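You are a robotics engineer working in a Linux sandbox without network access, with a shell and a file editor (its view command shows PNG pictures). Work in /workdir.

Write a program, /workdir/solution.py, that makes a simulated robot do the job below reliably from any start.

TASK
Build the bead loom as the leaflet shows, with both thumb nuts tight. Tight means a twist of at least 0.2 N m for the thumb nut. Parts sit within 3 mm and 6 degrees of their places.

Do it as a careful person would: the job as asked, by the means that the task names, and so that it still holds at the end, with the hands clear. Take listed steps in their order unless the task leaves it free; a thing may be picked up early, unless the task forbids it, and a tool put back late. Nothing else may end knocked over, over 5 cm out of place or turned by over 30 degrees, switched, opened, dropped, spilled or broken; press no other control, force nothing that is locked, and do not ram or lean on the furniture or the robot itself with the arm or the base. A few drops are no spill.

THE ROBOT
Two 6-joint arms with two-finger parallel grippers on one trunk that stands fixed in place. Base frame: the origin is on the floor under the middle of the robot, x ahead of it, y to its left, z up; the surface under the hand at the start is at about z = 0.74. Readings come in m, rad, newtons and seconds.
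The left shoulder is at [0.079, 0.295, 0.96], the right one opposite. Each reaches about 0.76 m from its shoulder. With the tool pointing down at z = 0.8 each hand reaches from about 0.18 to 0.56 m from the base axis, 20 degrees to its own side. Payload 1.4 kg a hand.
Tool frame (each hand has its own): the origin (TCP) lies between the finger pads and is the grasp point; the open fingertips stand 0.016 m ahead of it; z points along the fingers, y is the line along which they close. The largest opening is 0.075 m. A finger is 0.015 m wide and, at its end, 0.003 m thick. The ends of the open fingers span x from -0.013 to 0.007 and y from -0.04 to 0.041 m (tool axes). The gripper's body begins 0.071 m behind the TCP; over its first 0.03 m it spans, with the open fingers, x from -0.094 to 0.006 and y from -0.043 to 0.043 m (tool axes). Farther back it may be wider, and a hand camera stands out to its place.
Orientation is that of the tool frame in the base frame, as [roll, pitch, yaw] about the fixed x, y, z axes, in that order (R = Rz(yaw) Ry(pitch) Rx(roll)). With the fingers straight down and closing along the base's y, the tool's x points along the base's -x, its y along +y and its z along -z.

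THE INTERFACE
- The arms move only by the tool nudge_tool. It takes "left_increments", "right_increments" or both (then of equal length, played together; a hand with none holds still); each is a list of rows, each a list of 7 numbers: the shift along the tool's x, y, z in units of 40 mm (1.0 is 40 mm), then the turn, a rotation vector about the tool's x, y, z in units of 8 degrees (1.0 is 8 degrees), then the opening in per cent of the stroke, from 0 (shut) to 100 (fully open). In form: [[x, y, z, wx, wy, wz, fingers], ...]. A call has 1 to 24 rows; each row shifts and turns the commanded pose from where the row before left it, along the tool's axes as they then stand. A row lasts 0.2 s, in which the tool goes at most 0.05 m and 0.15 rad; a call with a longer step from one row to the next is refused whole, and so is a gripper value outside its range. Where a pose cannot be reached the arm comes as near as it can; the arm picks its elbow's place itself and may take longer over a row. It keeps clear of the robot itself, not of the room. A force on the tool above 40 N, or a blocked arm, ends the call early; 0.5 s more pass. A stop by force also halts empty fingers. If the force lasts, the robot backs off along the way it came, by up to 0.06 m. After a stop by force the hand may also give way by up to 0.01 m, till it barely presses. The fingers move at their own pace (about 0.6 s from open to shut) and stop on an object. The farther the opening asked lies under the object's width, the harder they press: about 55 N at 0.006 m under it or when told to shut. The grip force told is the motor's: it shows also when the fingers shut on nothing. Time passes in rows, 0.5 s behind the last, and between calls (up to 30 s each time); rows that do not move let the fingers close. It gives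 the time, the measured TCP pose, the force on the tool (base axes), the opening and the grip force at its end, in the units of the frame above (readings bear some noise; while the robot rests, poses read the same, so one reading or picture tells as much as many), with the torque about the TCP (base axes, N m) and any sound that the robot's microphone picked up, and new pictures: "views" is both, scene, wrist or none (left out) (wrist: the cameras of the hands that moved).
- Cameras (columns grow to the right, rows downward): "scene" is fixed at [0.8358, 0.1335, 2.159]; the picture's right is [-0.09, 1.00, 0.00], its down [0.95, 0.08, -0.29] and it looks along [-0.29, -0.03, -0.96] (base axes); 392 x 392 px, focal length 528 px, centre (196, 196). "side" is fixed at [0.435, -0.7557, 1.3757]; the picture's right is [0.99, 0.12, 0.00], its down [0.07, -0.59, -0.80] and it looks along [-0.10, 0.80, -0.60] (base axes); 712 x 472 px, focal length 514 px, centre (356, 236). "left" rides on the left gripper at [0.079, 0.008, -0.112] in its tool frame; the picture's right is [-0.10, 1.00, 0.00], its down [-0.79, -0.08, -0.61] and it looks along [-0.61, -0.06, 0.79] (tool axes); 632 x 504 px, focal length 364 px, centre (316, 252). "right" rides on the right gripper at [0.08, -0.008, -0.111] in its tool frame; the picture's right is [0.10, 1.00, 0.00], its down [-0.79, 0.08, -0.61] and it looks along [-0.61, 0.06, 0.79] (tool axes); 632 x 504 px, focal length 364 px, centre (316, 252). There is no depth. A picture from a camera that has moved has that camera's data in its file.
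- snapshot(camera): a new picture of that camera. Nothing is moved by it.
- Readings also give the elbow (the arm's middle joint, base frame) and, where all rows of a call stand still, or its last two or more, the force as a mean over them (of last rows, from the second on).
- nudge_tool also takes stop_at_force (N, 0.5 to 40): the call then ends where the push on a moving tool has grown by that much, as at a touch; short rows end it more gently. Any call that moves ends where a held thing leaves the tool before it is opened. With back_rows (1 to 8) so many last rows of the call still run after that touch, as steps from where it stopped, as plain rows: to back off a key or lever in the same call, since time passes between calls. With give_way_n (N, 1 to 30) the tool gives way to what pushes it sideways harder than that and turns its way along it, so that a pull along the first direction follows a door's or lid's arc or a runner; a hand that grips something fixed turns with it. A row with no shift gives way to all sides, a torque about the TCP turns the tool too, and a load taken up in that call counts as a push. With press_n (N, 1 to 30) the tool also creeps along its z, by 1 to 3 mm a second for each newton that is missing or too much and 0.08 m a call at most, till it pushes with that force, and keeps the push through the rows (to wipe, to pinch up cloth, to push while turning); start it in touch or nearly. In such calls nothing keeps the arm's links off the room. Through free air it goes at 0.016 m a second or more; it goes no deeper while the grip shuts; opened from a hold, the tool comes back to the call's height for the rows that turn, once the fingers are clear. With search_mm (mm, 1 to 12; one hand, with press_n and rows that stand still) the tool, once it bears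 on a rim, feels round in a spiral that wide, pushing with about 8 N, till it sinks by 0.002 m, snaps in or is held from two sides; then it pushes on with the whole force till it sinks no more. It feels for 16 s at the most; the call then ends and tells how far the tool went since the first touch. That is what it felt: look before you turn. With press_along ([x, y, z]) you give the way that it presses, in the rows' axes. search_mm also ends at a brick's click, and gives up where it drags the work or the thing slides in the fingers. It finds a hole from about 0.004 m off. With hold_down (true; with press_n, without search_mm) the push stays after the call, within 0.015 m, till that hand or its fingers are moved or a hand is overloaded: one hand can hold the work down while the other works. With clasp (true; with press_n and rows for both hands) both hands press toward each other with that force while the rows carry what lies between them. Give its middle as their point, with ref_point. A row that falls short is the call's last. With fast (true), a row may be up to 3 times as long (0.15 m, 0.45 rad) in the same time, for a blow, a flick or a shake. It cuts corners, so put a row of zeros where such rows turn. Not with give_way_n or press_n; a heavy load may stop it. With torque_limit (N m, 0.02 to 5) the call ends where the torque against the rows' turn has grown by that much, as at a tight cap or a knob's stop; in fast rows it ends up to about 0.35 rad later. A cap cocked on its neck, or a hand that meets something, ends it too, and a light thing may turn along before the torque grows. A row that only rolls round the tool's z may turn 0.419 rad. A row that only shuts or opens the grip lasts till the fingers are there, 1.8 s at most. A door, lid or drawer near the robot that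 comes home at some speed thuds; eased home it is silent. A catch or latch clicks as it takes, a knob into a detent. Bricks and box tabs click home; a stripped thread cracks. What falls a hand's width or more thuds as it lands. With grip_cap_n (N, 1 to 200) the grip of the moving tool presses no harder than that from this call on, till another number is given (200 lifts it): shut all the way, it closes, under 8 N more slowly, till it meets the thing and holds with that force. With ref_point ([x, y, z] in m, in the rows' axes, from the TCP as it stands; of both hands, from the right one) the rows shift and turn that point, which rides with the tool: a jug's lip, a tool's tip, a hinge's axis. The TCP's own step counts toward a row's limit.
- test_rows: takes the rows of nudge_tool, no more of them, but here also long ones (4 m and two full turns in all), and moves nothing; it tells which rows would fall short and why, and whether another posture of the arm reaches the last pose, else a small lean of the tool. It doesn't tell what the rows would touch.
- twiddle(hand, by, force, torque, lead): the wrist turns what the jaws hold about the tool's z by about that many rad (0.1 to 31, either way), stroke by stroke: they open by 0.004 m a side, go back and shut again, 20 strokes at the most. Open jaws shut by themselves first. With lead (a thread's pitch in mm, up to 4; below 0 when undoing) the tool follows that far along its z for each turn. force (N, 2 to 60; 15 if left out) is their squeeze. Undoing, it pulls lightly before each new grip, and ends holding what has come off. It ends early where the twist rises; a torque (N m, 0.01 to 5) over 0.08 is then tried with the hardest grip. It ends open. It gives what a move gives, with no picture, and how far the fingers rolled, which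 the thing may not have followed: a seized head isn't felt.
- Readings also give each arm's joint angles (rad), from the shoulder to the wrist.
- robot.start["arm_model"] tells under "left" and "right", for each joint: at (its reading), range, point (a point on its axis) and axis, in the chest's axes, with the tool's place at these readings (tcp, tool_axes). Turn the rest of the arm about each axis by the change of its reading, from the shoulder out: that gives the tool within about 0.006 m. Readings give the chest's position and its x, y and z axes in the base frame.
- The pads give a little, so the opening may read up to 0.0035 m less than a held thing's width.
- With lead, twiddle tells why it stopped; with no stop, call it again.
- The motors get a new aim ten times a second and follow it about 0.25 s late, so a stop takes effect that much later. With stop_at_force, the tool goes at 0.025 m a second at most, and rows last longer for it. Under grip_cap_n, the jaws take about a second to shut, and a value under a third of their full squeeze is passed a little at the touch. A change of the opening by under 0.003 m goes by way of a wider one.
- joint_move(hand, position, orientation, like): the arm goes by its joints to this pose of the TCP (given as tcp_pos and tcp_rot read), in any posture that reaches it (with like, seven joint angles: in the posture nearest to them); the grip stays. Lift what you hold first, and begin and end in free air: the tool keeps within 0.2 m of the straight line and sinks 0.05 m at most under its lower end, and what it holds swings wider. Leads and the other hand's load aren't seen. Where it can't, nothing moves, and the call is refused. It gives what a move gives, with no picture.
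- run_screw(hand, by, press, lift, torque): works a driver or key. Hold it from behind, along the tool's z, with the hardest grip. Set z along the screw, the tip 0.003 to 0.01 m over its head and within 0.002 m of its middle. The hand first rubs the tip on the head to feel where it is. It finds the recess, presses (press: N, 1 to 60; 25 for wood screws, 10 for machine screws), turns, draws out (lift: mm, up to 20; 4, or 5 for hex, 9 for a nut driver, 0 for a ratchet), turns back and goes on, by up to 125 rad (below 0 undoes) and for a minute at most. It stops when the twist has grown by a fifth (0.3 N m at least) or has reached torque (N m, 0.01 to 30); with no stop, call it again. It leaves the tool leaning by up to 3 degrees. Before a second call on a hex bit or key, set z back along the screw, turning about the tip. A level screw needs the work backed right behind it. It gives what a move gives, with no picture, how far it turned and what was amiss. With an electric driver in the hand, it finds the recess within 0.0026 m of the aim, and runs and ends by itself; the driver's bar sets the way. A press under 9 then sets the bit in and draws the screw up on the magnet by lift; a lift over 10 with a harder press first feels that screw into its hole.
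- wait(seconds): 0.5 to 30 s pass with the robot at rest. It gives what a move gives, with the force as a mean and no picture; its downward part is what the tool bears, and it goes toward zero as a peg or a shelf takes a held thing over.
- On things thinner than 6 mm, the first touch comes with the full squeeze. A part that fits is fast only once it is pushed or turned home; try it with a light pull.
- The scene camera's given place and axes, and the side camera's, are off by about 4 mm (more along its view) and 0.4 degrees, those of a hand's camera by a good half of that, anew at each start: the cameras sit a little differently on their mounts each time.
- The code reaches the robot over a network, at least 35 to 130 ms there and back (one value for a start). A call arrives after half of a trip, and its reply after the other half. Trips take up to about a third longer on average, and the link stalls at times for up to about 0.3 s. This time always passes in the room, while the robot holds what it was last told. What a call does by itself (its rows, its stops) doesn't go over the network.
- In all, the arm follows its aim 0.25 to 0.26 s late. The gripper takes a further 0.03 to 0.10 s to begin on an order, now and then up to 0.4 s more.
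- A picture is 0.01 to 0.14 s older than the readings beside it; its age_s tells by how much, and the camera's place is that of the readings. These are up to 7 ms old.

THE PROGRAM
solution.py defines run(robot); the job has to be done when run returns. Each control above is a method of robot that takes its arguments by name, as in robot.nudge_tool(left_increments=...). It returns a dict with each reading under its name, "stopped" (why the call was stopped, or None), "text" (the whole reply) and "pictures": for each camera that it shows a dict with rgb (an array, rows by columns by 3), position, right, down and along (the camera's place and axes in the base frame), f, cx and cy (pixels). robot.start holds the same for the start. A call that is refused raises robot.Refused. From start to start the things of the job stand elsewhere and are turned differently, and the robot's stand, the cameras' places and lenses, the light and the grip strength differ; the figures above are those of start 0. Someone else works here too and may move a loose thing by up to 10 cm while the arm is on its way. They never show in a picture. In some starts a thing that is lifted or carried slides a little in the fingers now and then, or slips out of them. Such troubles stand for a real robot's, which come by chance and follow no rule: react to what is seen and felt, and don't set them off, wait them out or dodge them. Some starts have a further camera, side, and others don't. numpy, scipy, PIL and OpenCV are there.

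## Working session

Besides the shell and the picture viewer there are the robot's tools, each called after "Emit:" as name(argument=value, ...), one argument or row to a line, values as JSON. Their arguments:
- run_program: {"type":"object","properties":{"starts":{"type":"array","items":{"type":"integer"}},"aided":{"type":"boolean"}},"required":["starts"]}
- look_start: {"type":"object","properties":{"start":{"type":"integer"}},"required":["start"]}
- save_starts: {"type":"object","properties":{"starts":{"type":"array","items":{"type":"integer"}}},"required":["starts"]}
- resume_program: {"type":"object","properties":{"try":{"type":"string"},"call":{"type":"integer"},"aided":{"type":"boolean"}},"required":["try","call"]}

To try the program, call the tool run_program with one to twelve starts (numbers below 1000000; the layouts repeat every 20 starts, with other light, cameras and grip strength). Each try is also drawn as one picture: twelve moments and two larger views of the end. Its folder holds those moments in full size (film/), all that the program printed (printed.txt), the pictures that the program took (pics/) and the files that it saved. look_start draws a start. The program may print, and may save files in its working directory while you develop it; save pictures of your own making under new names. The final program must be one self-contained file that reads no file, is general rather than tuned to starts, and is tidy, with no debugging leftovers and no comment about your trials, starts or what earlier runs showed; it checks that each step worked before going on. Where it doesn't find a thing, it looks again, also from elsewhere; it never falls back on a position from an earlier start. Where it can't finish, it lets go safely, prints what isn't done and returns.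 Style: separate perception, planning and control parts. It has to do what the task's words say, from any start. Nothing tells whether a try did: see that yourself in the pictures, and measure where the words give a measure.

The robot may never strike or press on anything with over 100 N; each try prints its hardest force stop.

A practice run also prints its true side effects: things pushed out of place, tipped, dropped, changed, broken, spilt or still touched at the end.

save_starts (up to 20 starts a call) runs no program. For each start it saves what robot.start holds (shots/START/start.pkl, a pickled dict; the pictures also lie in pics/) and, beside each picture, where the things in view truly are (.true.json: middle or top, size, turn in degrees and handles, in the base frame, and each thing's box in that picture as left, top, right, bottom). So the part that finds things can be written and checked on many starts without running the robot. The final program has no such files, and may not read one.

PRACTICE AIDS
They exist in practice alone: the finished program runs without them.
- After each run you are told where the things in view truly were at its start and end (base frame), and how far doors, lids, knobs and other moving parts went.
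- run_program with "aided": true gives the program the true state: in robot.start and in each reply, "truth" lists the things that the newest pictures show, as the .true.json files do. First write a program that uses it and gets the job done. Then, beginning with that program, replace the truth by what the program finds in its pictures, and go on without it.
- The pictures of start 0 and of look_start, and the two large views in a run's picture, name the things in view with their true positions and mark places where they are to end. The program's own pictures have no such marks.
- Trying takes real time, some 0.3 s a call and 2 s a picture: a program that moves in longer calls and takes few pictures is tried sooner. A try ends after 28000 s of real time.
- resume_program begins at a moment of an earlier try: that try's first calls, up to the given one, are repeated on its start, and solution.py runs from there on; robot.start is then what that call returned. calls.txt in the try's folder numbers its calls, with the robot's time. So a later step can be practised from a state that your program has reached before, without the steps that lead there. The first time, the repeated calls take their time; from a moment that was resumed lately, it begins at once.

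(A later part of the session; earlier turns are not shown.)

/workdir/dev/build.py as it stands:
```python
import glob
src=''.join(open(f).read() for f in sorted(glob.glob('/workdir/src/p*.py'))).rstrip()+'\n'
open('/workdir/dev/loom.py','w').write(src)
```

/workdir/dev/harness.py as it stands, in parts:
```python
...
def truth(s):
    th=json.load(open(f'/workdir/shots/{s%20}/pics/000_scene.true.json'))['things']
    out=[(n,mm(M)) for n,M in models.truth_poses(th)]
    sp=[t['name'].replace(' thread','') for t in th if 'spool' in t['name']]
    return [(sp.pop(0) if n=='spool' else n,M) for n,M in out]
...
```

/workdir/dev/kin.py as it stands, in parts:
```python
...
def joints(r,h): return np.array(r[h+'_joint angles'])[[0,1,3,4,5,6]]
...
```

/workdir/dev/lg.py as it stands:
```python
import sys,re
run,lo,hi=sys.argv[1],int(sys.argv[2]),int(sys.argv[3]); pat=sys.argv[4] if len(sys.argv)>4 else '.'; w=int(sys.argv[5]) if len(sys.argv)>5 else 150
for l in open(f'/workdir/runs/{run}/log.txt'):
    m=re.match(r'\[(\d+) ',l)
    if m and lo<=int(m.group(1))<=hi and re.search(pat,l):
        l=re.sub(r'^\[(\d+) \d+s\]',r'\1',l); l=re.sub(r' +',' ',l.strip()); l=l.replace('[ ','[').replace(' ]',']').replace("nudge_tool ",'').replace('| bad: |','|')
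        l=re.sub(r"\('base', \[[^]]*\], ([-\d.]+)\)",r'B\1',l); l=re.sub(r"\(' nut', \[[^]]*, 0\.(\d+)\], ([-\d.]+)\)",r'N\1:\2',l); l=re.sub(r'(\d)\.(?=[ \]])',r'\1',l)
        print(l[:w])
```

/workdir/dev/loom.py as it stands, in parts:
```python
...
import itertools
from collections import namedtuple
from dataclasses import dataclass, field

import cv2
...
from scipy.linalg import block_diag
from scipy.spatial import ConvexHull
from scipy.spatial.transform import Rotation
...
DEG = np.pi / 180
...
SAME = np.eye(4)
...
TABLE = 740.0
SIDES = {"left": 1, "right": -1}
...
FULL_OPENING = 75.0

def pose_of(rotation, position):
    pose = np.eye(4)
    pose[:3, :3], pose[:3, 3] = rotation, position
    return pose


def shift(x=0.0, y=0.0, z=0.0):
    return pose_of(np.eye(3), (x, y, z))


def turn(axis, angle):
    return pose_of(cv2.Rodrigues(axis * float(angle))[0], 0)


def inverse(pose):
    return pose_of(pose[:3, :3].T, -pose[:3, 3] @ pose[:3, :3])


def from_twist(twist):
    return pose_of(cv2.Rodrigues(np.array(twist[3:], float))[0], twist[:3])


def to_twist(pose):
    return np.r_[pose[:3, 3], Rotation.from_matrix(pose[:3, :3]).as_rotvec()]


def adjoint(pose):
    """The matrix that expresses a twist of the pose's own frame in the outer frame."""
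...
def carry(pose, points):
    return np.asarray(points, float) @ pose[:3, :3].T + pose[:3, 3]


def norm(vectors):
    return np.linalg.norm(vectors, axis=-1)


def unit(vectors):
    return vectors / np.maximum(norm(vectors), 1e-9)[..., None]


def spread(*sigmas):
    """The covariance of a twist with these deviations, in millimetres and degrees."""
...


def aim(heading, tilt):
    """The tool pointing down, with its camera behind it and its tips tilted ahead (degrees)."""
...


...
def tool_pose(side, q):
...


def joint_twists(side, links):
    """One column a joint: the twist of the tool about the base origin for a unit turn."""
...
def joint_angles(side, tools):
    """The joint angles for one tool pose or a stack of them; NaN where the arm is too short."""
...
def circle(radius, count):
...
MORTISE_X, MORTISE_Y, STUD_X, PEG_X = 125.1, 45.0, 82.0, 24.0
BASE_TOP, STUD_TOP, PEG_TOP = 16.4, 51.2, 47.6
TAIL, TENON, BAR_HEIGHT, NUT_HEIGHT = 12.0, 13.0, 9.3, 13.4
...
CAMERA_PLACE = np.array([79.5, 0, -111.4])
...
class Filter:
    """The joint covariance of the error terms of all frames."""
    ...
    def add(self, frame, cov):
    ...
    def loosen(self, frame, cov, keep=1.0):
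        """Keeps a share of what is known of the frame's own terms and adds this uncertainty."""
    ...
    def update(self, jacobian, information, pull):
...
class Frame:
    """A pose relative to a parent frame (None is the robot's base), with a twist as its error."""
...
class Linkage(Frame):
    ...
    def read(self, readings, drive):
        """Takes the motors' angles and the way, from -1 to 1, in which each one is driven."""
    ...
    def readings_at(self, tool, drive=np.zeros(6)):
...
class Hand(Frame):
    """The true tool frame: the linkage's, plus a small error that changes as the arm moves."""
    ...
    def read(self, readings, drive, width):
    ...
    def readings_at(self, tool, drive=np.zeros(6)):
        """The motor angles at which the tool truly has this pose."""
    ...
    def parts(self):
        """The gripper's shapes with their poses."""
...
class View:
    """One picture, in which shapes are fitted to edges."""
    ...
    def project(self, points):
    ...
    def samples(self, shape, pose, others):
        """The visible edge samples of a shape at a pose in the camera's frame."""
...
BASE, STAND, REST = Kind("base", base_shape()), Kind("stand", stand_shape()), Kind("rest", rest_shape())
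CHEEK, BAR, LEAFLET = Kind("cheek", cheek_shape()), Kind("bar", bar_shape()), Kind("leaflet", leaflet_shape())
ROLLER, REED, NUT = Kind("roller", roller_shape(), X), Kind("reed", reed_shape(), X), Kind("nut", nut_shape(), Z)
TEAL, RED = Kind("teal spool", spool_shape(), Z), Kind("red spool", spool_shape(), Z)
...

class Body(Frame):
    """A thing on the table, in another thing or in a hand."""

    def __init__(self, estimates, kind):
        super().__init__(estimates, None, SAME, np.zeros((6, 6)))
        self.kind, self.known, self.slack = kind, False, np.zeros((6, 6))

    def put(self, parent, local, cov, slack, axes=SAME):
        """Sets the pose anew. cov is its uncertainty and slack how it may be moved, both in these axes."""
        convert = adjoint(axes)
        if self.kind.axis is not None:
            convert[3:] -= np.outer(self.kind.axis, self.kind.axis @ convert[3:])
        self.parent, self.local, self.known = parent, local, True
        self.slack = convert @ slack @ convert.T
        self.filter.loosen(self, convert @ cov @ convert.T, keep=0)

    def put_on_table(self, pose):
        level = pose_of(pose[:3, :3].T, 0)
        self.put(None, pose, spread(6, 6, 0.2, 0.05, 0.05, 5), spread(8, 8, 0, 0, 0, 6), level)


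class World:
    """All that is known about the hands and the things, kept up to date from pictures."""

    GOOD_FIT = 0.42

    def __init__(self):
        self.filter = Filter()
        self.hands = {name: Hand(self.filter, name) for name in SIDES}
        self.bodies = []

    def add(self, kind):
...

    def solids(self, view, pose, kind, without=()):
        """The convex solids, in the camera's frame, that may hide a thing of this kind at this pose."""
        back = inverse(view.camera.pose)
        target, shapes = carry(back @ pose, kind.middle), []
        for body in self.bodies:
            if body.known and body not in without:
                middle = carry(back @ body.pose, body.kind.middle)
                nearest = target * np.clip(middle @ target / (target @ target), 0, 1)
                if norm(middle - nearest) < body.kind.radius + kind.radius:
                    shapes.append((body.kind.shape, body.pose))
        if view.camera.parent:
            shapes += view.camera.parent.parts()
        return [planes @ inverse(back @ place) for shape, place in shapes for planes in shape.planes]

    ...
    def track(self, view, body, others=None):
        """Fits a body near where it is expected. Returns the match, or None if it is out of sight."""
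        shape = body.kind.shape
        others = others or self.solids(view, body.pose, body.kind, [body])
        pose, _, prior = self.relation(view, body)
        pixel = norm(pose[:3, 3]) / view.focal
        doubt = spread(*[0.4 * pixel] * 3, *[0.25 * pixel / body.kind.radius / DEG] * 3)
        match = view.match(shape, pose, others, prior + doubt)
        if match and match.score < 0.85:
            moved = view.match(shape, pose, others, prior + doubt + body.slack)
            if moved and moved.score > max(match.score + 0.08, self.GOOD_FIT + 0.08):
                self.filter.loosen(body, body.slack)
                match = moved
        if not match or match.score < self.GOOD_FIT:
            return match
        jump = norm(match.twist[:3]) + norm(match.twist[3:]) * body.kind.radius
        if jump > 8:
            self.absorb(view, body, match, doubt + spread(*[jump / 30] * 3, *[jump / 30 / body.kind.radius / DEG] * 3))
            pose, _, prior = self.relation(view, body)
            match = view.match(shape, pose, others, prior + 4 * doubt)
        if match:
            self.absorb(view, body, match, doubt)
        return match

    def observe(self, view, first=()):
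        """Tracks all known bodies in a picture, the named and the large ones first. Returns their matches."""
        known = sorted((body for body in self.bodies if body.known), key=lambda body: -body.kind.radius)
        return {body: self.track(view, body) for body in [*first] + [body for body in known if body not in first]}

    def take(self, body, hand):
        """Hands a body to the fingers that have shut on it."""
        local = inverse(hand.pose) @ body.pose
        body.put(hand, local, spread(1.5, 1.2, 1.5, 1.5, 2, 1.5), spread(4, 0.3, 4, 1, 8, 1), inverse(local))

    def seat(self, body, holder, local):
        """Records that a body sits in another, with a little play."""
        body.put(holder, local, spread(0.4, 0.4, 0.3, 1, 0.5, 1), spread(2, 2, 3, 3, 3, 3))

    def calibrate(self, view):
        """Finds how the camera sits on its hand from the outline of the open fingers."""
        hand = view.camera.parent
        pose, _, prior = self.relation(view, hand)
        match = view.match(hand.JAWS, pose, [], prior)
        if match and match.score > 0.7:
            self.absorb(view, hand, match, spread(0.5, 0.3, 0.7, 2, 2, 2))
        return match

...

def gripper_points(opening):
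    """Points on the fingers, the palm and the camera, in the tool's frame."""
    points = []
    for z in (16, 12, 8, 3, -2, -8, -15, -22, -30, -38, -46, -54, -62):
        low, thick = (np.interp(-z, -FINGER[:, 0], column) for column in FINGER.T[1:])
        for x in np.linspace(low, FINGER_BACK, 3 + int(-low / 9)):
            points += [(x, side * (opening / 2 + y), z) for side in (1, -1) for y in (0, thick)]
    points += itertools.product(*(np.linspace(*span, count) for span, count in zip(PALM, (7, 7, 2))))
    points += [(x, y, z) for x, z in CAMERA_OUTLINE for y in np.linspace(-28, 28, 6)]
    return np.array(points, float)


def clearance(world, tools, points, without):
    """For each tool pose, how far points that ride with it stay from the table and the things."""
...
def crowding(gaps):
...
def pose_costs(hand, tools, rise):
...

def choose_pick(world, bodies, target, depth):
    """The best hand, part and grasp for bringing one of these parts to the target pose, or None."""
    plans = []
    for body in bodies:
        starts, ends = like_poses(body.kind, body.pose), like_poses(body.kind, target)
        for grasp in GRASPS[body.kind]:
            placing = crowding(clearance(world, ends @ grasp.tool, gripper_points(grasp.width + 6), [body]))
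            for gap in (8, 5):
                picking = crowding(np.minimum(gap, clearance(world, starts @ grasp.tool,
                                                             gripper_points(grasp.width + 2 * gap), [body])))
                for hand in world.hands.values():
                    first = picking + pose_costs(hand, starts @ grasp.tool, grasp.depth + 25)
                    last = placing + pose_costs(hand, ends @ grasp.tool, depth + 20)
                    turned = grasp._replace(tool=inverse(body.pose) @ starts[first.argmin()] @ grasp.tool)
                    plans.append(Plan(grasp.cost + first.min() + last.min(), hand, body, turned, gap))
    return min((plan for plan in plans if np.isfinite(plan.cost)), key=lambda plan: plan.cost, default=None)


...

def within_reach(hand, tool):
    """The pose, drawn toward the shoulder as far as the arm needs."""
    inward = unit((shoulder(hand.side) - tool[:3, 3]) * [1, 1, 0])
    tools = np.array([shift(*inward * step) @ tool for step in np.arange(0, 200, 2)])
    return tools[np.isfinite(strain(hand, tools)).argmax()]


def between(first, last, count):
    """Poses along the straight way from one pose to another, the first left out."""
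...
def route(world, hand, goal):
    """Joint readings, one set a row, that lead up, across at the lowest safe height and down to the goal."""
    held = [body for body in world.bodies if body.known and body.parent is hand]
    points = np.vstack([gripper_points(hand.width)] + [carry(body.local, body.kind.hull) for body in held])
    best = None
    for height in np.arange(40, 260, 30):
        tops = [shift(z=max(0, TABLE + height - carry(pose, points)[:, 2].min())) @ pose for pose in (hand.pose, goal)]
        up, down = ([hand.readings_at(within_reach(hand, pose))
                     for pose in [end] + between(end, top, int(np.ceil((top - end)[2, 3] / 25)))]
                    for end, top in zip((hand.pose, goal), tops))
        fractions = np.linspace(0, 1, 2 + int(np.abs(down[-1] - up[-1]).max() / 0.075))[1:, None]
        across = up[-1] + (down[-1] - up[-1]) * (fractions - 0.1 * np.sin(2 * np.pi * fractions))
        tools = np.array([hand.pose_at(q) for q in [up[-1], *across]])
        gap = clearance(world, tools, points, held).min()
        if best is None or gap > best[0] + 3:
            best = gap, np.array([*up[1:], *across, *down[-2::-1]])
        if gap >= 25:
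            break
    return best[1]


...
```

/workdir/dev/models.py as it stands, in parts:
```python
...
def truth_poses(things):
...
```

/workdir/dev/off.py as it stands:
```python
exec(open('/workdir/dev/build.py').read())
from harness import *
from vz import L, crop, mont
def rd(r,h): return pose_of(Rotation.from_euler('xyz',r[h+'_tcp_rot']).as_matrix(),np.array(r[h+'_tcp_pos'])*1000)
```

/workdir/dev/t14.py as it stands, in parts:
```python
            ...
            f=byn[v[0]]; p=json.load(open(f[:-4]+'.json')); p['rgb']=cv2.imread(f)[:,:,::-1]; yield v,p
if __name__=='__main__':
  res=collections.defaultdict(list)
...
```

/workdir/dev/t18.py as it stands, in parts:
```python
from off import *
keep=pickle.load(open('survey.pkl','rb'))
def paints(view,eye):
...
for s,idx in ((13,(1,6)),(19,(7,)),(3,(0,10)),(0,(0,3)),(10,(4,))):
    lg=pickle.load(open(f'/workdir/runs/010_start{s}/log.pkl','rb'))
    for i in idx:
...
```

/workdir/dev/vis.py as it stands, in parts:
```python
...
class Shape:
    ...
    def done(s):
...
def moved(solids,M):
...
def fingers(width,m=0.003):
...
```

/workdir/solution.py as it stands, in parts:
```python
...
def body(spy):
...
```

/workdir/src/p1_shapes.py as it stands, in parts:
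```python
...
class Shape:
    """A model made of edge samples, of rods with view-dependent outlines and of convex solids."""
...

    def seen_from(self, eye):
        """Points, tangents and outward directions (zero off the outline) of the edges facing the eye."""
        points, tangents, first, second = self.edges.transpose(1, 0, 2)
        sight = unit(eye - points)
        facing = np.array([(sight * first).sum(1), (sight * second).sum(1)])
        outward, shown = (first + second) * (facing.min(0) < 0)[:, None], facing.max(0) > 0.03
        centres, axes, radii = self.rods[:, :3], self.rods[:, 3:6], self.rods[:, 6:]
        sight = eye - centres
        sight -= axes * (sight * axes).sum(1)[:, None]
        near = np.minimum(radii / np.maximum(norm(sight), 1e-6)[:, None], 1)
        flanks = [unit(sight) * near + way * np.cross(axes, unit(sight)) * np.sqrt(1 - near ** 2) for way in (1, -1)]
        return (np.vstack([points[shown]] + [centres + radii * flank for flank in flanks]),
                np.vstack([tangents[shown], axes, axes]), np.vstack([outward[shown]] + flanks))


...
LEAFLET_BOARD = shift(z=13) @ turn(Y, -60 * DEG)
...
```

View /workdir/view/m.png

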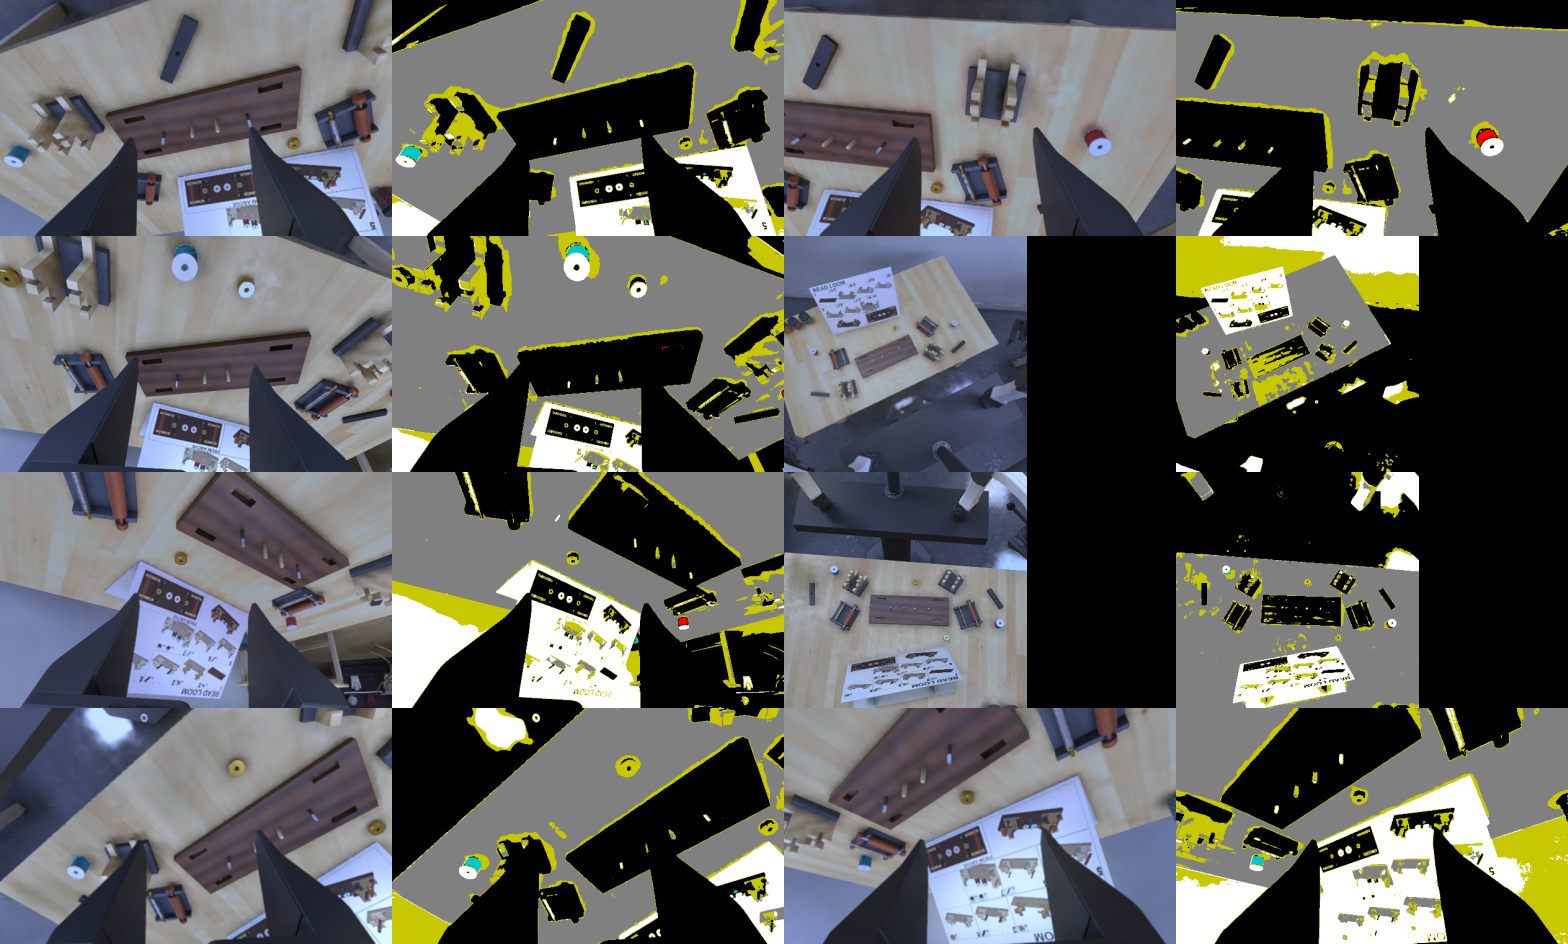

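```bash
cd /workdir; python - <<'E'
p='src/p1_shapes.py'; s=open(p).read()
s=s.replace('''    def seen_from(self, eye):''','''    def join(self, other, frame):
        edges = other.edges @ frame[:3, :3].T
        edges[:, 0] += frame[:3, 3]
        rods = np.c_[carry(frame, other.rods[:, :3]), other.rods[:, 3:6] @ frame[:3, :3].T, other.rods[:, 6]]
        self.edges, self.rods = np.concatenate([self.edges, edges]), np.concatenate([self.rods, rods])
        self.corners += [carry(frame, corners) for corners in other.corners]
        self.planes += [planes @ inverse(frame) for planes in other.planes]

    def seen_from(self, eye):''')
open(p,'w').write(s)
E
cat > src/p5_find.py <<'E'
# ==================================================================================================
# Perception: finding things whose place is not known
# ==================================================================================================

Sighting = namedtuple("Sighting", "pose score count")


def paints(view):
    """Masks of what differs from the table, judged against the colour of the wood nearby."""
    image = view.image + 2
    red, green, blue = image.transpose(2, 0, 1)
    bright = red + green + blue
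    wood = (red > 1.3 * blue) & (green > 0.66 * red) & (green < 1.02 * red) & (bright > 0.6 * np.percentile(bright, 85))
    colour = np.median(image[wood] if wood.any() else image.reshape(-1, 3), axis=0)
    wood &= norm(image / bright[..., None] - colour / colour.sum()) < 0.06
    coarse = cv2.resize(np.dstack([image * wood[..., None], wood]), None, fx=1 / 8, fy=1 / 8, interpolation=cv2.INTER_AREA)
    coarse = cv2.GaussianBlur(coarse, (0, 0), 5) + 0.02 * np.r_[colour, 1].astype(np.float32)
    relative = image / cv2.resize(coarse[..., :3] / coarse[..., 3:], tuple(view.size))
    red, green, blue = relative.transpose(2, 0, 1)
    return {"odd": norm(relative - 1) > 0.27, "dark": green < 0.7, "white": (blue > 1.2 * red) & (green > 0.7),
            "teal": green > 1.5 * red, "red": red > 1.8 * green, "warm": red > 0.9 * green}


def silhouette(view, shapes):
    """The mask of the pixels that shapes cover at their poses."""
    mask, back = np.zeros(view.image.shape[:2], np.uint8), inverse(view.camera.pose)
    for shape, pose in shapes:
        for corners in shape.corners:
            outline = np.clip(view.project(carry(back @ pose, corners)), -5000, 5000)
            if (carry(back @ pose, corners)[:, 2] > 1).any():
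                cv2.fillConvexPoly(mask, cv2.convexHull(outline.round().astype(np.int32)), 1)
    return mask


class Search:
    """Finds a thing in a picture: outlines vote for likely places, and the edge fit decides."""

    TABLE_X, TABLE_Y = (170, 960), (-720, 720)
    LOOKS = {BASE: {"dark": 0.5}, STAND: {"dark": 0.2}, REST: {"dark": 0.5}, BAR: {"dark": 0.7},
             LEAFLET: {"white": 0.4}, TEAL: {"teal": 0.06, "white": 0.15}, RED: {"red": 0.06, "white": 0.15},
             NUT: {"odd": 0.5}, ROLLER: {"dark": 0.4, "warm": 0.6}, REED: {"odd": 0.4}, CHEEK: {"warm": 0.6}}

    def __init__(self, world, view):
        self.world, self.view, self.paints = world, view, paints(view)
        self.back = inverse(view.camera.pose)

    def unexplained(self):
        shapes = [(body.kind.shape, body.pose) for body in self.world.bodies if body.known]
        shapes += self.view.camera.parent.parts() if self.view.camera.parent else []
        return cv2.dilate(silhouette(self.view, shapes), np.ones((5, 5))) == 0

    def votes(self, evidence, points):
        pixels = self.view.project(points)
        columns, rows = np.moveaxis(np.clip(pixels + 1.5, 0, self.view.size + 1).astype(int), -1, 0)
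        return evidence[rows, columns]

    def likely_poses(self, kind, stance, free, count=4):
        """Poses in which the thing's footprint covers odd pixels and has the table around it."""
        mask = self.paints["white" if kind is LEAFLET else "odd"]
        evidence = np.pad(np.where(mask, 1, -1).astype(np.float32) * free, 1)
        face, corners = (LEAFLET_BOARD, [(0, -209, 0), (297, 209, 0)]) if kind is LEAFLET else (SAME, carry(stance, kind.hull))
        middle, half = (np.max(corners, 0) + np.min(corners, 0)) / 2, np.ptp(corners, axis=0) / 2 * [1, 1, 0]
        pitch, grid = float(np.clip(half[:2].min() / 4, 3, 14)), np.mgrid[-1:1:5j, -1:1:5j, 0:1].reshape(3, -1).T
        inner, ring = 0.7 * half * grid, (half + 7 + pitch) * grid[np.abs(grid).max(1) == 1]
        weights = np.r_[[1 / len(inner)] * len(inner), [-0.7 / len(ring)] * len(ring)].astype(np.float32)
        probes = carry(face, middle + np.vstack([inner, ring]))
        spots = np.mgrid[slice(*self.TABLE_X, pitch), slice(*self.TABLE_Y, pitch), TABLE:TABLE + 1].reshape(3, -1).T
        seen = carry(self.back, spots + probes.mean(0)).astype(np.float32)
        kept = (self.votes(evidence, seen) > 0) | (kind is LEAFLET)
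        spots, seen = spots[kept], carry(self.back, spots[kept]).astype(np.float32)
        headings = range(-60, 61, 5) if kind is LEAFLET else range(0, 180, 180 if half[0] == half[1] else 10)
        turns = [turn(Z, heading * DEG) for heading in headings]
        votes = np.array([self.votes(evidence, seen[:, None] + (carry(turned, probes) @ self.back[:3, :3].T).astype(np.float32))
                          @ weights for turned in turns])
        best, poses = votes.max(0, initial=0), []
        while len(poses) < count and best.max(initial=0) > 0.55:
            index = best.argmax()
            poses.append(shift(*spots[index]) @ turns[votes[:, index].argmax()] @ stance)
            self.vote = getattr(self, "vote", []) + [best[index]]
            best[norm(spots - spots[index]) < norm(half)] = 0
        return poses, pitch

    def looks_right(self, kind, shape, pose, free):
        covered = (silhouette(self.view, [(shape, pose)]) > 0) & free
        return covered.sum() > 40 and all(self.paints[paint][covered].mean() > share
                                          for paint, share in self.LOOKS[kind].items())

    def fit(self, kind, shape, poses, reach):
        """The best edge fit of a shape that lies on the table near one of these poses."""
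        others = self.world.solids(self.view, poses[0], kind)
        found = []
        for pose in poses:
            level = adjoint(pose_of(pose[:3, :3].T, 0))
            match = self.view.match(shape, self.back @ pose, others, level @ spread(reach, reach, 1, 0.3, 0.3, 6) @ level.T)
            if match:
                found.append(Sighting(pose @ from_twist(match.twist), match.score, match.count))
        return max(found, key=lambda sighting: sighting.score, default=None)

    def sightings(self, body, stance=SAME):
        """Places that look like the body, with all that sits in it, lying in this stance."""
        kind, shape, free = body.kind, Shape(body.kind.shape.step), self.unexplained()
        shape.join(kind.shape, SAME)
        for part in self.world.bodies:
            if part.parent is body:
                shape.join(part.kind.shape, part.local)
        self.vote = []
        poses, pitch = self.likely_poses(kind, stance, free)
        headings = range(0, 360, 15) if kind in (STAND, REST) else (0, 180) if kind in (CHEEK, BASE) else (0,)
        for pose, vote in zip(poses, self.vote):
            if self.looks_right(kind, shape, pose, free):
                sighting = self.fit(kind, shape, [pose @ turn(stance[2, :3], heading * DEG) for heading in headings], 1.3 * pitch)
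                if sighting and self.looks_right(kind, shape, sighting.pose, free):
                    yield sighting, vote


E
cat > dev/t19.py <<'E'
from off import *
keep=pickle.load(open('survey.pkl','rb'))
def stock(w):
    for k in (BASE,LEAFLET,REST,REST,STAND,STAND,BAR,BAR,TEAL,RED,NUT,NUT):
        b=w.add(k)
        for kk,loc in {STAND:[(CHEEK,shift(0,24,16)),(CHEEK,shift(0,-24,16))],REST:[(ROLLER,shift(0,24,19.7)),(REED,shift(0,-24.4,20))]}.get(k,[]):
            c=w.add(kk); c.parent=b; c.local=loc
res=[]
if __name__=='__main__':
  for s in map(int,sys.argv[1:]):
    lg=pickle.load(open(f'/workdir/runs/010_start{s}/log.pkl','rb')); tr=truth(s); t0=time.time()
    w=World(); stock(w); p=lg[0][3]['pictures']['scene']
    cam=Frame(w.filter,None,pose_of(np.array([p['right'],p['down'],p['along']]).T,np.array(p['position'])*1000),spread(4,4,8,.4,.4,.4)); v=View(p,cam); S=Search(w,v)
    for b in w.bodies[:2]:
        f=list(S.sightings(b)); print(s,'scene',b.kind.name,[(x.pose[:2,3].round(),round(np.degrees(np.arctan2(x.pose[1,0],x.pose[0,0]))),round(x.score,2),x.count,round(float(vo),2)) for x,vo in f],tr[0][1][:2,3] if b.kind is BASE else '')
        if f: b.put_on_table(max(f,key=lambda x:x[0].score)[0].pose)
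    for i in range(1,13):
        h,C,bs,H=keep[s,i]; hand=w.hands[h]
        hand.parent.local=inverse(hand.parent.parent.pose)@H; hand.camera.local=inverse(hand.pose)@C; w.bodies[0].put_on_table(bs[0][1])
        v=View(lg[i][3]['pictures'][h],hand.camera); S=Search(w,v); done=set()
        for b in w.bodies[2:]:
            if b.parent is None and b.kind not in done:
                done.add(b.kind)
                for x,vo in S.sightings(b):
                    d,M=min(((norm(M[:2,3]-x.pose[:2,3]),M) for n,M in bs if n==b.kind.name),key=lambda a:a[0]); a=abs(to_twist(inverse(M)@x.pose)[5]/DEG)
                    a=0 if b.kind.axis is Z else min(a,180-a) if b.kind is BAR else a
                    res.append((s,i,b.kind.name,d<8 and a<8,x.score,x.count,float(vo),d,a,norm(x.pose[:3,3]-C[:3,3]),x.pose[:2,3],M[:2,3]))
    print('time',time.time()-t0)
  pickle.dump(res,open(f'find_{sys.argv[1]}.pkl','wb'))
E
cd dev; python build.py 2>/dev/null; (python t19.py 0 1 2 3 9 > a.txt 2>&1 &  python t19.py 10 13 15 18 19 > b.txt 2>&1; wait); sed 's/np.float64//g; s/array//g' a.txt b.txt
```

```text
0 scene base [(([483., 120.]), -87, (0.91), 308, 1.61), (([494., -32.]), -85, (0.45), 306, 1.12)] [484. 113.]
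0 scene leaflet [(([688.,  84.]), 15, (0.96), 144, 1.49)] 
time 50.78754210472107
1 scene base [(([455.,  95.]), -93, (0.9), 337, 1.7)] [455.  99.]
1 scene leaflet [(([696.,  50.]), 9, (0.98), 142, 1.23), (([771., 329.]), -57, (0.48), 140, 1.1), (([938., 157.]), -66, (0.41), 107, 0.75), (([ 879., -159.]), 56, (0.38), 80, 0.61)] 
time 48.38599634170532
2 scene base [(([553., -48.]), -176, (0.82), 335, 1.7)] [560. -43.]
2 scene leaflet [(([789.,  -7.]), -3, (0.99), 127, 1.2), (([ 881., -250.]), 73, (0.5), 101, 0.95), (([877., 232.]), -65, (0.29), 83, 0.58)] 
time 55.42327642440796
3 scene base [(([517.,  43.]), 90, (0.87), 321, 1.61), (([212., 538.]), 3, (0.21), 290, 1.05)] [515.  41.]
3 scene leaflet [(([738.,  68.]), -8, (0.99), 144, 1.27), (([ 659., -651.]), -56, (0.1), 92, 1.22), (([936., 262.]), -53, (0.25), 144, 0.85), (([ 929., -467.]), 35, (0.22), 86, 0.66)] 
time 56.170106649398804
9 scene base [(([451., -61.]), -94, (0.89), 337, 1.7)] [458. -63.]
9 scene leaflet [(([681.,  21.]), -9, (0.92), 124, 1.42), (([755., 214.]), -27, (0.6), 80, 0.7)] 
time 52.86946177482605
10 scene base [(([483.,  30.]), -90, (0.85), 267, 1.53), (([ 157., -391.]), 1, (0.15), 339, 0.97)] [480.  30.]
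10 scene leaflet [(([664.,  23.]), -3, (0.89), 144, 1.49), (([ 762., -214.]), 47, (0.31), 83, 0.59)] 
time 38.251177072525024
13 scene base [(([503., 127.]), 89, (0.91), 252, 1.61)] [511. 115.]
13 scene leaflet [(([676., 224.]), -1, (0.94), 125, 1.25), (([742., 480.]), -57, (0.61), 82, 0.74)] 
time 50.34731340408325
15 scene base [(([476., 126.]), -76, (0.85), 269, 1.52)] [472. 120.]
15 scene leaflet [(([618.,  67.]), -3, (0.91), 144, 1.36)] 
time 45.83614158630371
18 scene base [(([471., -11.]), 98, (0.84), 337, 1.7), (([ 496., -182.]), 98, (0.4), 339, 1.12)] [475. -10.]
18 scene leaflet [(([662.,  61.]), 1, (0.98), 135, 1.26), (([926., -40.]), 27, (0.37), 83, 0.84), (([845., 274.]), -51, (0.42), 79, 0.6), (([ 585., -707.]), -13, (0.05), 61, 0.59)] 
time 55.38298463821411
19 scene base [(([542., -33.]), 116, (0.9), 339, 1.7), (([ 232., -350.]), 90, (0.28), 316, 1.04)] [546. -33.]
19 scene leaflet [(([729.,  68.]), -6, (0.98), 144, 1.44), (([ 805., -726.]), 65, (0.33), 98, 0.97), (([867., 263.]), -60, (0.3), 134, 0.91), (([318., 660.]), -67, (0.57), 55, 0.58)] 
time 51.59008288383484
```

```bash
cd /workdir/dev; cat > t20.py <<'E'
import pickle,numpy as np,collections
R=pickle.load(open('find_0.pkl','rb'))+pickle.load(open('find_10.pkl','rb'))
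for k in sorted({r[2] for r in R}):
    T=[r for r in R if r[2]==k and r[3]]; F=sorted([r for r in R if r[2]==k and not r[3]],key=lambda r:-r[4])
    best=collections.defaultdict(list)
    for r in T: best[r[0],round(r[11][1]/60)*0+ (0 if 'spool' in k else [tuple(x) for x in sorted({(round(q[11][0]/25),round(q[11][1]/25)) for q in T if q[0]==r[0]})].index((round(r[11][0]/25),round(r[11][1]/25))))].append(r[4])
    print(k,len(T),'true pct5/25/50',np.percentile([r[4] for r in T],[5,25,50]).round(2),'vote',np.percentile([r[6] for r in T],[5,25,50]).round(2),'per-object best (lowest)',np.sort([max(v) for v in best.values()])[:6].round(2),len(best))
    for r in F[:7]: print('    F s%d v%d score %.2f n%d vote %.2f d %.0f a %.0f dist %.0f'%(r[0],r[1],*r[4:10]),r[10].round())
E
python t20.py
```

```text
bar 43 true pct5/25/50 [0.84 0.89 0.94] vote [1.4  1.52 1.62] per-object best (lowest) [0.62 0.83 0.85 0.87 0.88 0.9 ] 24
    F s13 v2 score 0.83 n121 vote 1.35 d 367 a 14 dist 537 [696. -65.]
    F s3 v3 score 0.76 n172 vote 1.35 d 255 a 63 dist 548 [618. 254.]
    F s3 v11 score 0.74 n172 vote 1.18 d 241 a 81 dist 448 [ 612. -283.]
    F s10 v11 score 0.71 n164 vote 1.31 d 282 a 65 dist 406 [ 568. -278.]
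    F s18 v4 score 0.71 n124 vote 1.31 d 139 a 61 dist 373 [540. 255.]
    F s9 v11 score 0.70 n172 vote 1.18 d 107 a 34 dist 420 [ 588. -355.]
    F s3 v7 score 0.70 n172 vote 1.35 d 201 a 27 dist 669 [574. 287.]
nut 89 true pct5/25/50 [0.78 0.82 0.86] vote [1.35 1.52 1.7 ] per-object best (lowest) [0.84 0.84 0.85 0.85 0.86 0.87] 19
    F s9 v5 score 0.88 n30 vote 1.18 d 599 a 0 dist 629 [854. 493.]
    F s15 v8 score 0.75 n21 vote 1.17 d 279 a 0 dist 726 [520. 457.]
    F s3 v8 score 0.74 n28 vote 1.36 d 392 a 0 dist 748 [710. 393.]
    F s15 v1 score 0.71 n88 vote 1.17 d 546 a 0 dist 730 [798. 461.]
    F s3 v4 score 0.70 n88 vote 1.44 d 342 a 0 dist 765 [ 517. -391.]
    F s3 v4 score 0.70 n88 vote 1.26 d 346 a 0 dist 771 [ 519. -397.]
    F s19 v10 score 0.69 n44 vote 1.35 d 534 a 0 dist 829 [518. 465.]
red spool 38 true pct5/25/50 [0.74 0.82 0.84] vote [1.3  1.44 1.44] per-object best (lowest) [0.8  0.83 0.84 0.85 0.88 0.88] 10
    F s3 v10 score 0.64 n75 vote 1.36 d 18 a 0 dist 871 [724. 423.]
    F s18 v10 score 0.48 n149 vote 1.52 d 26 a 0 dist 774 [585. 382.]
    F s19 v10 score 0.44 n149 vote 1.44 d 32 a 0 dist 796 [502. 432.]
    F s3 v7 score 0.44 n70 vote 1.31 d 35 a 0 dist 860 [737. 434.]
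    F s1 v10 score 0.41 n151 vote 1.44 d 31 a 0 dist 694 [605. 282.]
rest 142 true pct5/25/50 [0.7  0.77 0.8 ] vote [1.03 1.26 1.44] per-object best (lowest) [0.78 0.81 0.83 0.83 0.83 0.84] 21
    F s3 v5 score 0.66 n420 vote 1.14 d 413 a 152 dist 715 [934. 562.]
    F s15 v7 score 0.64 n193 vote 1.01 d 434 a 31 dist 1045 [848. 603.]
    F s3 v5 score 0.63 n387 vote 1.17 d 346 a 163 dist 706 [946. 410.]
    F s9 v1 score 0.63 n178 vote 1.05 d 388 a 97 dist 785 [899. 376.]
    F s1 v8 score 0.62 n86 vote 1.11 d 47 a 11 dist 689 [527. 415.]
    F s15 v7 score 0.60 n411 vote 0.91 d 442 a 28 dist 1073 [820. 661.]
    F s19 v5 score 0.60 n395 vote 1.17 d 383 a 19 dist 672 [933. 360.]
stand 88 true pct5/25/50 [0.75 0.79 0.85] vote [1.03 1.26 1.35] per-object best (lowest) [0.78 0.78 0.79 0.82 0.82 0.83] 20
    F s3 v3 score 0.96 n41 vote 1.31 d 188 a 84 dist 682 [ 597. -286.]
    F s15 v8 score 0.74 n71 vote 1.26 d 144 a 15 dist 677 [463. 413.]
    F s3 v5 score 0.72 n207 vote 1.18 d 534 a 25 dist 704 [933. 512.]
    F s1 v8 score 0.69 n159 vote 1.26 d 156 a 5 dist 647 [506. 370.]
    F s18 v6 score 0.67 n151 vote 0.83 d 220 a 164 dist 506 [586. 262.]
    F s19 v4 score 0.66 n145 vote 1.26 d 236 a 27 dist 698 [ 655. -263.]
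    F s19 v5 score 0.65 n231 vote 1.23 d 589 a 160 dist 674 [929. 491.]
teal spool 45 true pct5/25/50 [0.74 0.82 0.85] vote [1.26 1.39 1.44] per-object best (lowest) [0.78 0.83 0.83 0.85 0.86 0.86] 10
    F s3 v4 score 0.46 n149 vote 1.52 d 33 a 0 dist 811 [ 528. -440.]
    F s10 v4 score 0.43 n149 vote 1.52 d 30 a 0 dist 777 [ 603. -381.]
```

```bash
cd /workdir; for r in 015_start4 015_start7 015_start12 015_start14 015_start16; do python dev/lg.py $r 0 420 'strokes| end ' 200 | awk '/strokes/{printf "\n%s %s %s %s: ",$3,$4,$5,$6; next}{gsub(/[\[\]]/,""); printf "%d ",$NF}'; done; echo; python dev/lg.py 015_start7 100 215 'stroke | end |step' 100 | sed -n '1,6p;28,60p'; cat runs/015_start{4,7,12,14,16}/log.txt | grep ' see ' | python -c "
import sys,re,collections,numpy as np
d=collections.defaultdict(list)
for l in sys.stdin:
    if int(l[1:].split()[0])>260: continue
    for k,s,n in re.findall(r'(\w+) (\d\.\d\d)/(\d+)',l.split('|')[0]): d[k].append((float(s),int(n)))
for k,v in d.items(): v=np.array(v); print(k,len(v),np.percentile(v[:,0],[1,5,25,50]).round(2),np.percentile(v[:,1],[1,5,50]))
"
```

```text
left 20 300 140: 3 6 3 6 3 2 4 4 8 3 9 6 4 16 5 8 
right 20 210 60: 0 
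left 20 300 150: 5 3 1 2 2 3 1 4 4 3 3 0 3 1 -1 5 7 
right 15 225 60: 7 5 5 6 4 7 4 4 7 6 5 3 6 7 2 
left 15 300 140: 8 6 2 4 8 8 7 4 6 5 2 6 7 4 -3 
right 25 160 60: 8 6 6 7 8 4 3 7 6 6 6 5 10 6 5 6 6 5 6 9 6 8 4 9 9 11 
base 533 [0.71 0.74 0.8  0.85] [ 83. 101. 179.]
stand 51 [0.7  0.74 0.83 0.88] [12.5 13.  92. ]
cheek 229 [0.75 0.76 0.8  0.84] [210.64 226.   256.  ]
bar 149 [0.55 0.57 0.66 0.77] [81.96 83.   86.  ]
nut 181 [0.08 0.1  0.73 0.77] [13.8 15.  86. ]
```

```bash
cd /workdir; for r in 015_start4 015_start7 015_start12 015_start14 015_start16; do echo; echo $r; python dev/lg.py $r 0 520 'strokes|step' 200 | awk '/strokes/{printf "\n  %s %s %s %s: ",$3,$4,$5,$6; next}{gsub(/[\[\]]/,""); printf "%d(%.0f) ",$9,$16}'; done; echo; grep -m12 -E 'stroke | end ' runs/015_start12/log.txt | cut -c1-150; python dev/lg.py 015_start12 0 300 'see.*bar' 100 | head -8
```

```text
015_start4

  left 20 300 140: 26(-0) 29(0) 31(0) 33(0) 36(0) 38(0) 39(-0) 41(-0) 47(-0) 47(-0) 48(-0) 57(-0) 53(-1) 58(-1) 65(-2) 
  right 20 210 60: 1(-0) 9(-0) 3(-0) 4(-0) 9(-0) 5(-0) 1(-0) 4(-0) 7(-0) 7(-0) 6(-0) 11(-0) 7(-0) 2(-0) 6(-0) 4(-0) 10(-0) 3(-0) 6(-0) 
015_start7

015_start12

015_start14

  left 20 300 150: 13(-0) 9(-0) 10(-0) 7(-0) 7(-0) 6(-0) 13(-0) 11(-0) 12(-0) 15(0) 19(0) 14(0) 15(0) 10(0) 11(0) 11(0) 7(0) 6(0) 10(0) 
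  right 15 225 60: 6(-0) 2(0) 3(0) 0(0) 6(0) 7(0) 7(0) 4(0) 5(0) 5(0) 8(0) 4(0) 6(0) 7(0) 4(0) 5(0) 2(0) 4(0) 9(0) 
015_start16

  left 15 300 140: 28(-0) 25(-0) 28(-0) 29(0) 33(0) 35(0) 34(0) 39(0) 39(0) 32(0) 29(0) 29(-0) 27(-0) 33(-0) 28(-0) 22(-0) 26(-0) 27(-0) 28(-0) 
  right 25 160 60: 30(-0) 24(-0) 33(-0) 32(-0) 34(-0) 38(-0) 38(-0) 43(-0) 43(-0) 46(-0) 48(-0) 50(-0) 55(-0) 56(-0) 56(-0) 60(-1) 64(-1) 
88 see l bar 0.97/127 | hand [-0.8 0.1 -0.3]
89 see l bar 0.97/127 | hand [-0.1 -0.1 0.3]
90 see l bar 0.92/127 | hand [-0.1 0.5 0.1]
93 see l bar 0.94/89 | hand [-0.5 -0.6 0.4]
95 see l base 0.90/183 bar 0.77/89 | hand [0 0.8 -0.1]
96 see l base 0.89/134 bar 0.73/89 | hand [-0.1 -1.4 -0]
97 see l base 0.83/170 bar 0.66/86 | hand [-0.1 0.6 -0.1]
98 see l base 0.82/183 bar 0.67/86 | hand [-0.1 -0.5 -0.6]
```

```bash
cd /workdir; python - <<'E'
p='src/p0_geometry.py'; s=open(p).read()
s=s.replace("from collections import namedtuple\nfrom dataclasses import dataclass, field\n","from collections import Counter, namedtuple\nfrom dataclasses import dataclass\n")
s=s.replace("from scipy.spatial import ConvexHull","from scipy.optimize import linear_sum_assignment\nfrom scipy.spatial import ConvexHull")
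open(p,'w').write(s)

p='src/p4_world.py'; s=open(p).read()
a=s.index('class Body(Frame)'); b=s.index('    def solids(self')
s=s[:a]+'''STOCK = [BASE, LEAFLET, REST, REST, STAND, STAND, BAR, BAR, TEAL, RED, NUT, NUT]
CONTENTS = {STAND: [(CHEEK, shift(0, 24, 16)), (CHEEK, shift(0, -24, 16))],
            REST: [(ROLLER, shift(0, 24, 19.7)), (REED, shift(0, -24.4, 20))]}


class Body(Frame):
    """A thing on the table, in another thing or in a hand."""

    def __init__(self, estimates, kind):
        super().__init__(estimates, None, SAME, np.zeros((6, 6)))
        self.kind, self.found, self.misses, self.slack = kind, False, 0, np.zeros((6, 6))

    @property
    def known(self):
        return self.found and (not isinstance(self.parent, Body) or self.parent.known)

    def put(self, parent, local, cov, slack, axes=SAME):
        """Sets the pose anew. cov is its uncertainty and slack how it may be moved, both in these axes."""
        convert = adjoint(axes)
        if self.kind.axis is not None:
            convert[3:] -= np.outer(self.kind.axis, self.kind.axis @ convert[3:])
        self.parent, self.local, self.found, self.misses = parent, local, True, 0
        self.slack = convert @ slack @ convert.T
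        self.filter.loosen(self, convert @ cov @ convert.T, keep=0)

    def put_on_table(self, pose):
        level = pose_of(pose[:3, :3].T, 0)
        self.put(None, pose, spread(8, 8, 0.2, 0.05, 0.05, 4), spread(8, 8, 0, 0, 0, 6), level)

    def lose(self):
        """Forgets where the body is, but for a hint where to look first."""
        self.local, self.parent, self.found = self.pose, None, False


class World:
    """All that is known about the hands and the things, kept up to date from pictures."""

    GOOD_FIT, SURE_FIT = 0.45, 0.58

    def __init__(self):
        self.filter = Filter()
        self.hands = {name: Hand(self.filter, name) for name in SIDES}
        self.bodies = []
        for kind in STOCK:
            holder = self.add(kind)
            for part, local in CONTENTS.get(kind, []):
                self.add(part).put(holder, local, spread(1, 1, 0.5, 1, 1, 1), spread(3, 3, 3, 3, 3, 3))
        self.base = self.bodies[0]

    def add(self, kind):
        self.bodies.append(Body(self.filter, kind))
        return self.bodies[-1]

    def missing(self):
        return [body for body in self.bodies if not body.found]

    def held(self, hand):
        return [body for body in self.bodies if body.parent is hand]

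'''+s[b:]
s=s.replace('''        doubt = spread(*[0.4 * pixel] * 3, *[0.25 * pixel / body.kind.radius / DEG] * 3)
''','''        doubt = spread(*[0.4 * pixel] * 3, *[0.25 * pixel / body.kind.radius / DEG] * 3)
        ray = pose[:3, 3] @ pose[:3, :3] * 0.6 * pixel / body.kind.radius
        doubt[:3, :3] += np.outer(ray, ray)
''')
a=s.index('    def observe('); b=s.index('    def seat(')
s=s[:a]+'''    def observe(self, view, first=()):
        """Tracks all known bodies in a picture, the named and the large ones first. Returns their matches.

        A thing on the table that twice fails to show where it should is taken to have been moved.
        """
        bodies = [*first] + sorted((body for body in self.bodies if body not in first), key=lambda body: -body.kind.radius)
        matches = {body: self.track(view, body) for body in bodies if body.known}
        for body, match in matches.items():
            if match and match.score > self.SURE_FIT:
                body.misses = 0
            elif match and match.score < 0.33 and match.count > 60 and not body.parent:
                body.misses += norm(body.pose[:3, 3] - view.camera.pose[:3, 3]) < 480
                if body.misses > 1:
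                    body.lose()
        return matches

    def take(self, body, hand):
        """Hands a body to the fingers that have shut on it."""
        local = inverse(hand.pose) @ body.pose
        body.put(hand, local, spread(1.2, 1.2, 1.0, 1.5, 2, 1.5), spread(4, 0.3, 4, 1, 8, 1), inverse(local))

'''+s[b:]
open(p,'w').write(s)
E
cat > src/p5_find.py <<'E'
# ==================================================================================================
# Perception: finding things whose place is not known
# ==================================================================================================

Sighting = namedtuple("Sighting", "score pose")


def paints(view):
    """Masks of what differs from the table, judged against the colour of the wood nearby."""
    image = view.image + 2
    red, green, blue = image.transpose(2, 0, 1)
    bright = red + green + blue
    wood = (red > 1.3 * blue) & (green > 0.66 * red) & (green < 1.02 * red) & (bright > 0.6 * np.percentile(bright, 85))
    colour = np.median(image[wood] if wood.any() else image.reshape(-1, 3), axis=0)
    wood &= norm(image / bright[..., None] - colour / colour.sum()) < 0.06
    coarse = cv2.resize(np.dstack([image * wood[..., None], wood]), None, fx=1 / 8, fy=1 / 8, interpolation=cv2.INTER_AREA)
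    coarse = cv2.GaussianBlur(coarse, (0, 0), 5) + 0.02 * np.r_[colour, 1].astype(np.float32)
    relative = image / cv2.resize(coarse[..., :3] / coarse[..., 3:], tuple(view.size))
    red, green, blue = relative.transpose(2, 0, 1)
    return {"odd": norm(relative - 1) > 0.27, "dark": green < 0.7, "white": (blue > 1.2 * red) & (green > 0.7),
            "teal": green > 1.5 * red, "red": red > 1.8 * green, "warm": red > 0.9 * green}


def silhouette(view, shapes):
    """The mask of the pixels that shapes cover at their poses."""
    mask, back = np.zeros(view.image.shape[:2], np.uint8), inverse(view.camera.pose)
    for shape, pose in shapes:
        for corners in (carry(back @ pose, corners) for corners in shape.corners):
            if (corners[:, 2] > 1).all():
                outline = np.clip(view.project(corners), -5000, 5000).round().astype(np.int32)
                cv2.fillConvexPoly(mask, cv2.convexHull(outline), 1)
    return mask


class Search:
    """Finds things in a picture: footprints vote for likely places, and the edge fit decides."""

    TABLE_X, TABLE_Y, SMALL_X, NEAR = (170, 900), (-720, 720), 800, 570
    LOOKS = {BASE: {"dark": 0.4}, STAND: {"dark": 0.2}, REST: {"dark": 0.5}, BAR: {"dark": 0.7},
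             LEAFLET: {"white": 0.4}, TEAL: {"teal": 0.06, "white": 0.15}, RED: {"red": 0.06, "white": 0.15},
             NUT: {"odd": 0.5}, ROLLER: {"dark": 0.4, "warm": 0.6}, REED: {"odd": 0.4}, CHEEK: {"warm": 0.6}}

    def __init__(self, world, view):
        self.world, self.view, self.paints = world, view, paints(view)
        self.back = inverse(view.camera.pose)

    def unexplained(self):
        shapes = [(body.kind.shape, body.pose) for body in self.world.bodies if body.known]
        shapes += self.view.camera.parent.parts() if self.view.camera.parent else []
        return cv2.dilate(silhouette(self.view, shapes), np.ones((5, 5))) == 0

    def votes(self, evidence, points):
        pixels = self.view.project(points)
        columns, rows = np.moveaxis(np.clip(pixels + 1.5, 0, self.view.size + 1).astype(int), -1, 0)
        return evidence[rows, columns]

    def likely_poses(self, kind, stance, free, count=3):
        """Poses in which the thing's footprint covers odd pixels with the table around it, and their spacing."""
        leaning = kind is LEAFLET
        evidence = np.pad(np.where(self.paints["white" if leaning else "odd"], 1, -1).astype(np.float32) * free, 1)
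        face, corners = (LEAFLET_BOARD, [(0, -209, 0), (297, 209, 0)]) if leaning else (SAME, carry(stance, kind.hull))
        middle, half = (np.max(corners, 0) + np.min(corners, 0)) / 2, np.ptp(corners, axis=0) / 2 * [1, 1, 0]
        pitch, grid = float(np.clip(half[:2].min() / 4, 3, 14)), np.mgrid[-1:1:5j, -1:1:5j, 0:1].reshape(3, -1).T
        inner, ring = 0.7 * half * grid, (half + 7 + pitch) * grid[np.abs(grid).max(1) == 1]
        weights = np.r_[[1 / len(inner)] * len(inner), [-0.7 / len(ring)] * len(ring)].astype(np.float32)
        probes = carry(face, middle + np.vstack([inner, ring]))
        spots = np.mgrid[slice(*self.TABLE_X, pitch), slice(*self.TABLE_Y, pitch), TABLE:TABLE + 1].reshape(3, -1).T
        seen = carry(self.back, spots + probes.mean(0))
        near = (kind is BASE) | (norm(seen) < self.NEAR) & (spots[:, 0] < self.SMALL_X)
        spots = spots[leaning | near & (self.votes(evidence, seen) > 0)]
        seen = carry(self.back, spots)[:, None].astype(np.float32)
        headings = range(-60, 61, 5) if leaning else range(0, 180, 180 if abs(half[0] - half[1]) < 1 else 10)
        turns = [turn(Z, heading * DEG) for heading in headings]
        votes = np.array([self.votes(evidence, seen + np.float32(probes @ (self.back @ turned)[:3, :3].T)) @ weights
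                          for turned in turns])
        best, poses = votes.max(0), []
        while len(poses) < count and best.max(initial=0) > (1.37 if kind is BAR else 0.9):
            index = best.argmax()
            poses.append(shift(*spots[index]) @ turns[votes[:, index].argmax()] @ stance)
            best[norm(spots - spots[index]) < norm(half)] = 0
        return poses, pitch

    def looks_right(self, kind, shape, pose, free):
        covered = (silhouette(self.view, [(shape, pose)]) > 0) & free
        return covered.sum() > 40 and all(self.paints[paint][covered].mean() > share
                                          for paint, share in self.LOOKS[kind].items())

    def fit(self, kind, shape, poses, reach):
        """The edge fits of a shape that lies on the table near each of these poses."""
        others = self.world.solids(self.view, poses[0], kind)
        for pose in poses:
            level = adjoint(pose_of(pose[:3, :3].T, 0))
            prior = level @ spread(reach, reach, 1, 0.3, 0.3, 6) @ level.T
            match = self.view.match(shape, self.back @ pose, others, prior)
            if match and match.count > min(3 * kind.radius, 100):
                x, y, _, _, _, angle = np.linalg.solve(level, match.twist)
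                yield Sighting(match.score, pose_of(turn(Z, angle)[:3, :3] @ pose[:3, :3], pose[:3, 3] + (x, y, 0)))

    def sightings(self, body, stance):
        """Places that look like the body, with all that sits in it, lying in this stance."""
        kind, shape, free = body.kind, Shape(body.kind.shape.step), self.unexplained()
        shape.join(kind.shape, SAME)
        for part in self.world.held(body):
            shape.join(part.kind.shape, part.local)
        poses, pitch = self.likely_poses(kind, stance, free)
        headings = range(0, 360, 15) if kind in CONTENTS else (0, 180) if kind is CHEEK else (0,)
        for pose in poses:
            if kind is BASE and pose[:3, 0] @ body.pose[:3, 0] < 0:
                pose = pose @ turn(Z, np.pi)
            if self.looks_right(kind, shape, pose, free):
                turned = [pose @ turn(stance[2, :3], heading * DEG) for heading in headings]
                for sighting in self.fit(kind, shape, turned, 1.3 * pitch):
                    if sighting.score > 0.73 and self.looks_right(kind, shape, sighting.pose, free):
                        yield sighting

    def discover(self, bodies):
        """Puts those of the missing bodies that the picture shows into the world."""
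        for body in bodies:
            sighting = max(self.sightings(body, SAME), key=lambda sighting: sighting.score, default=None)
            if sighting:
                body.put_on_table(sighting.pose)
                self.world.track(self.view, body)


E
python - <<'E'
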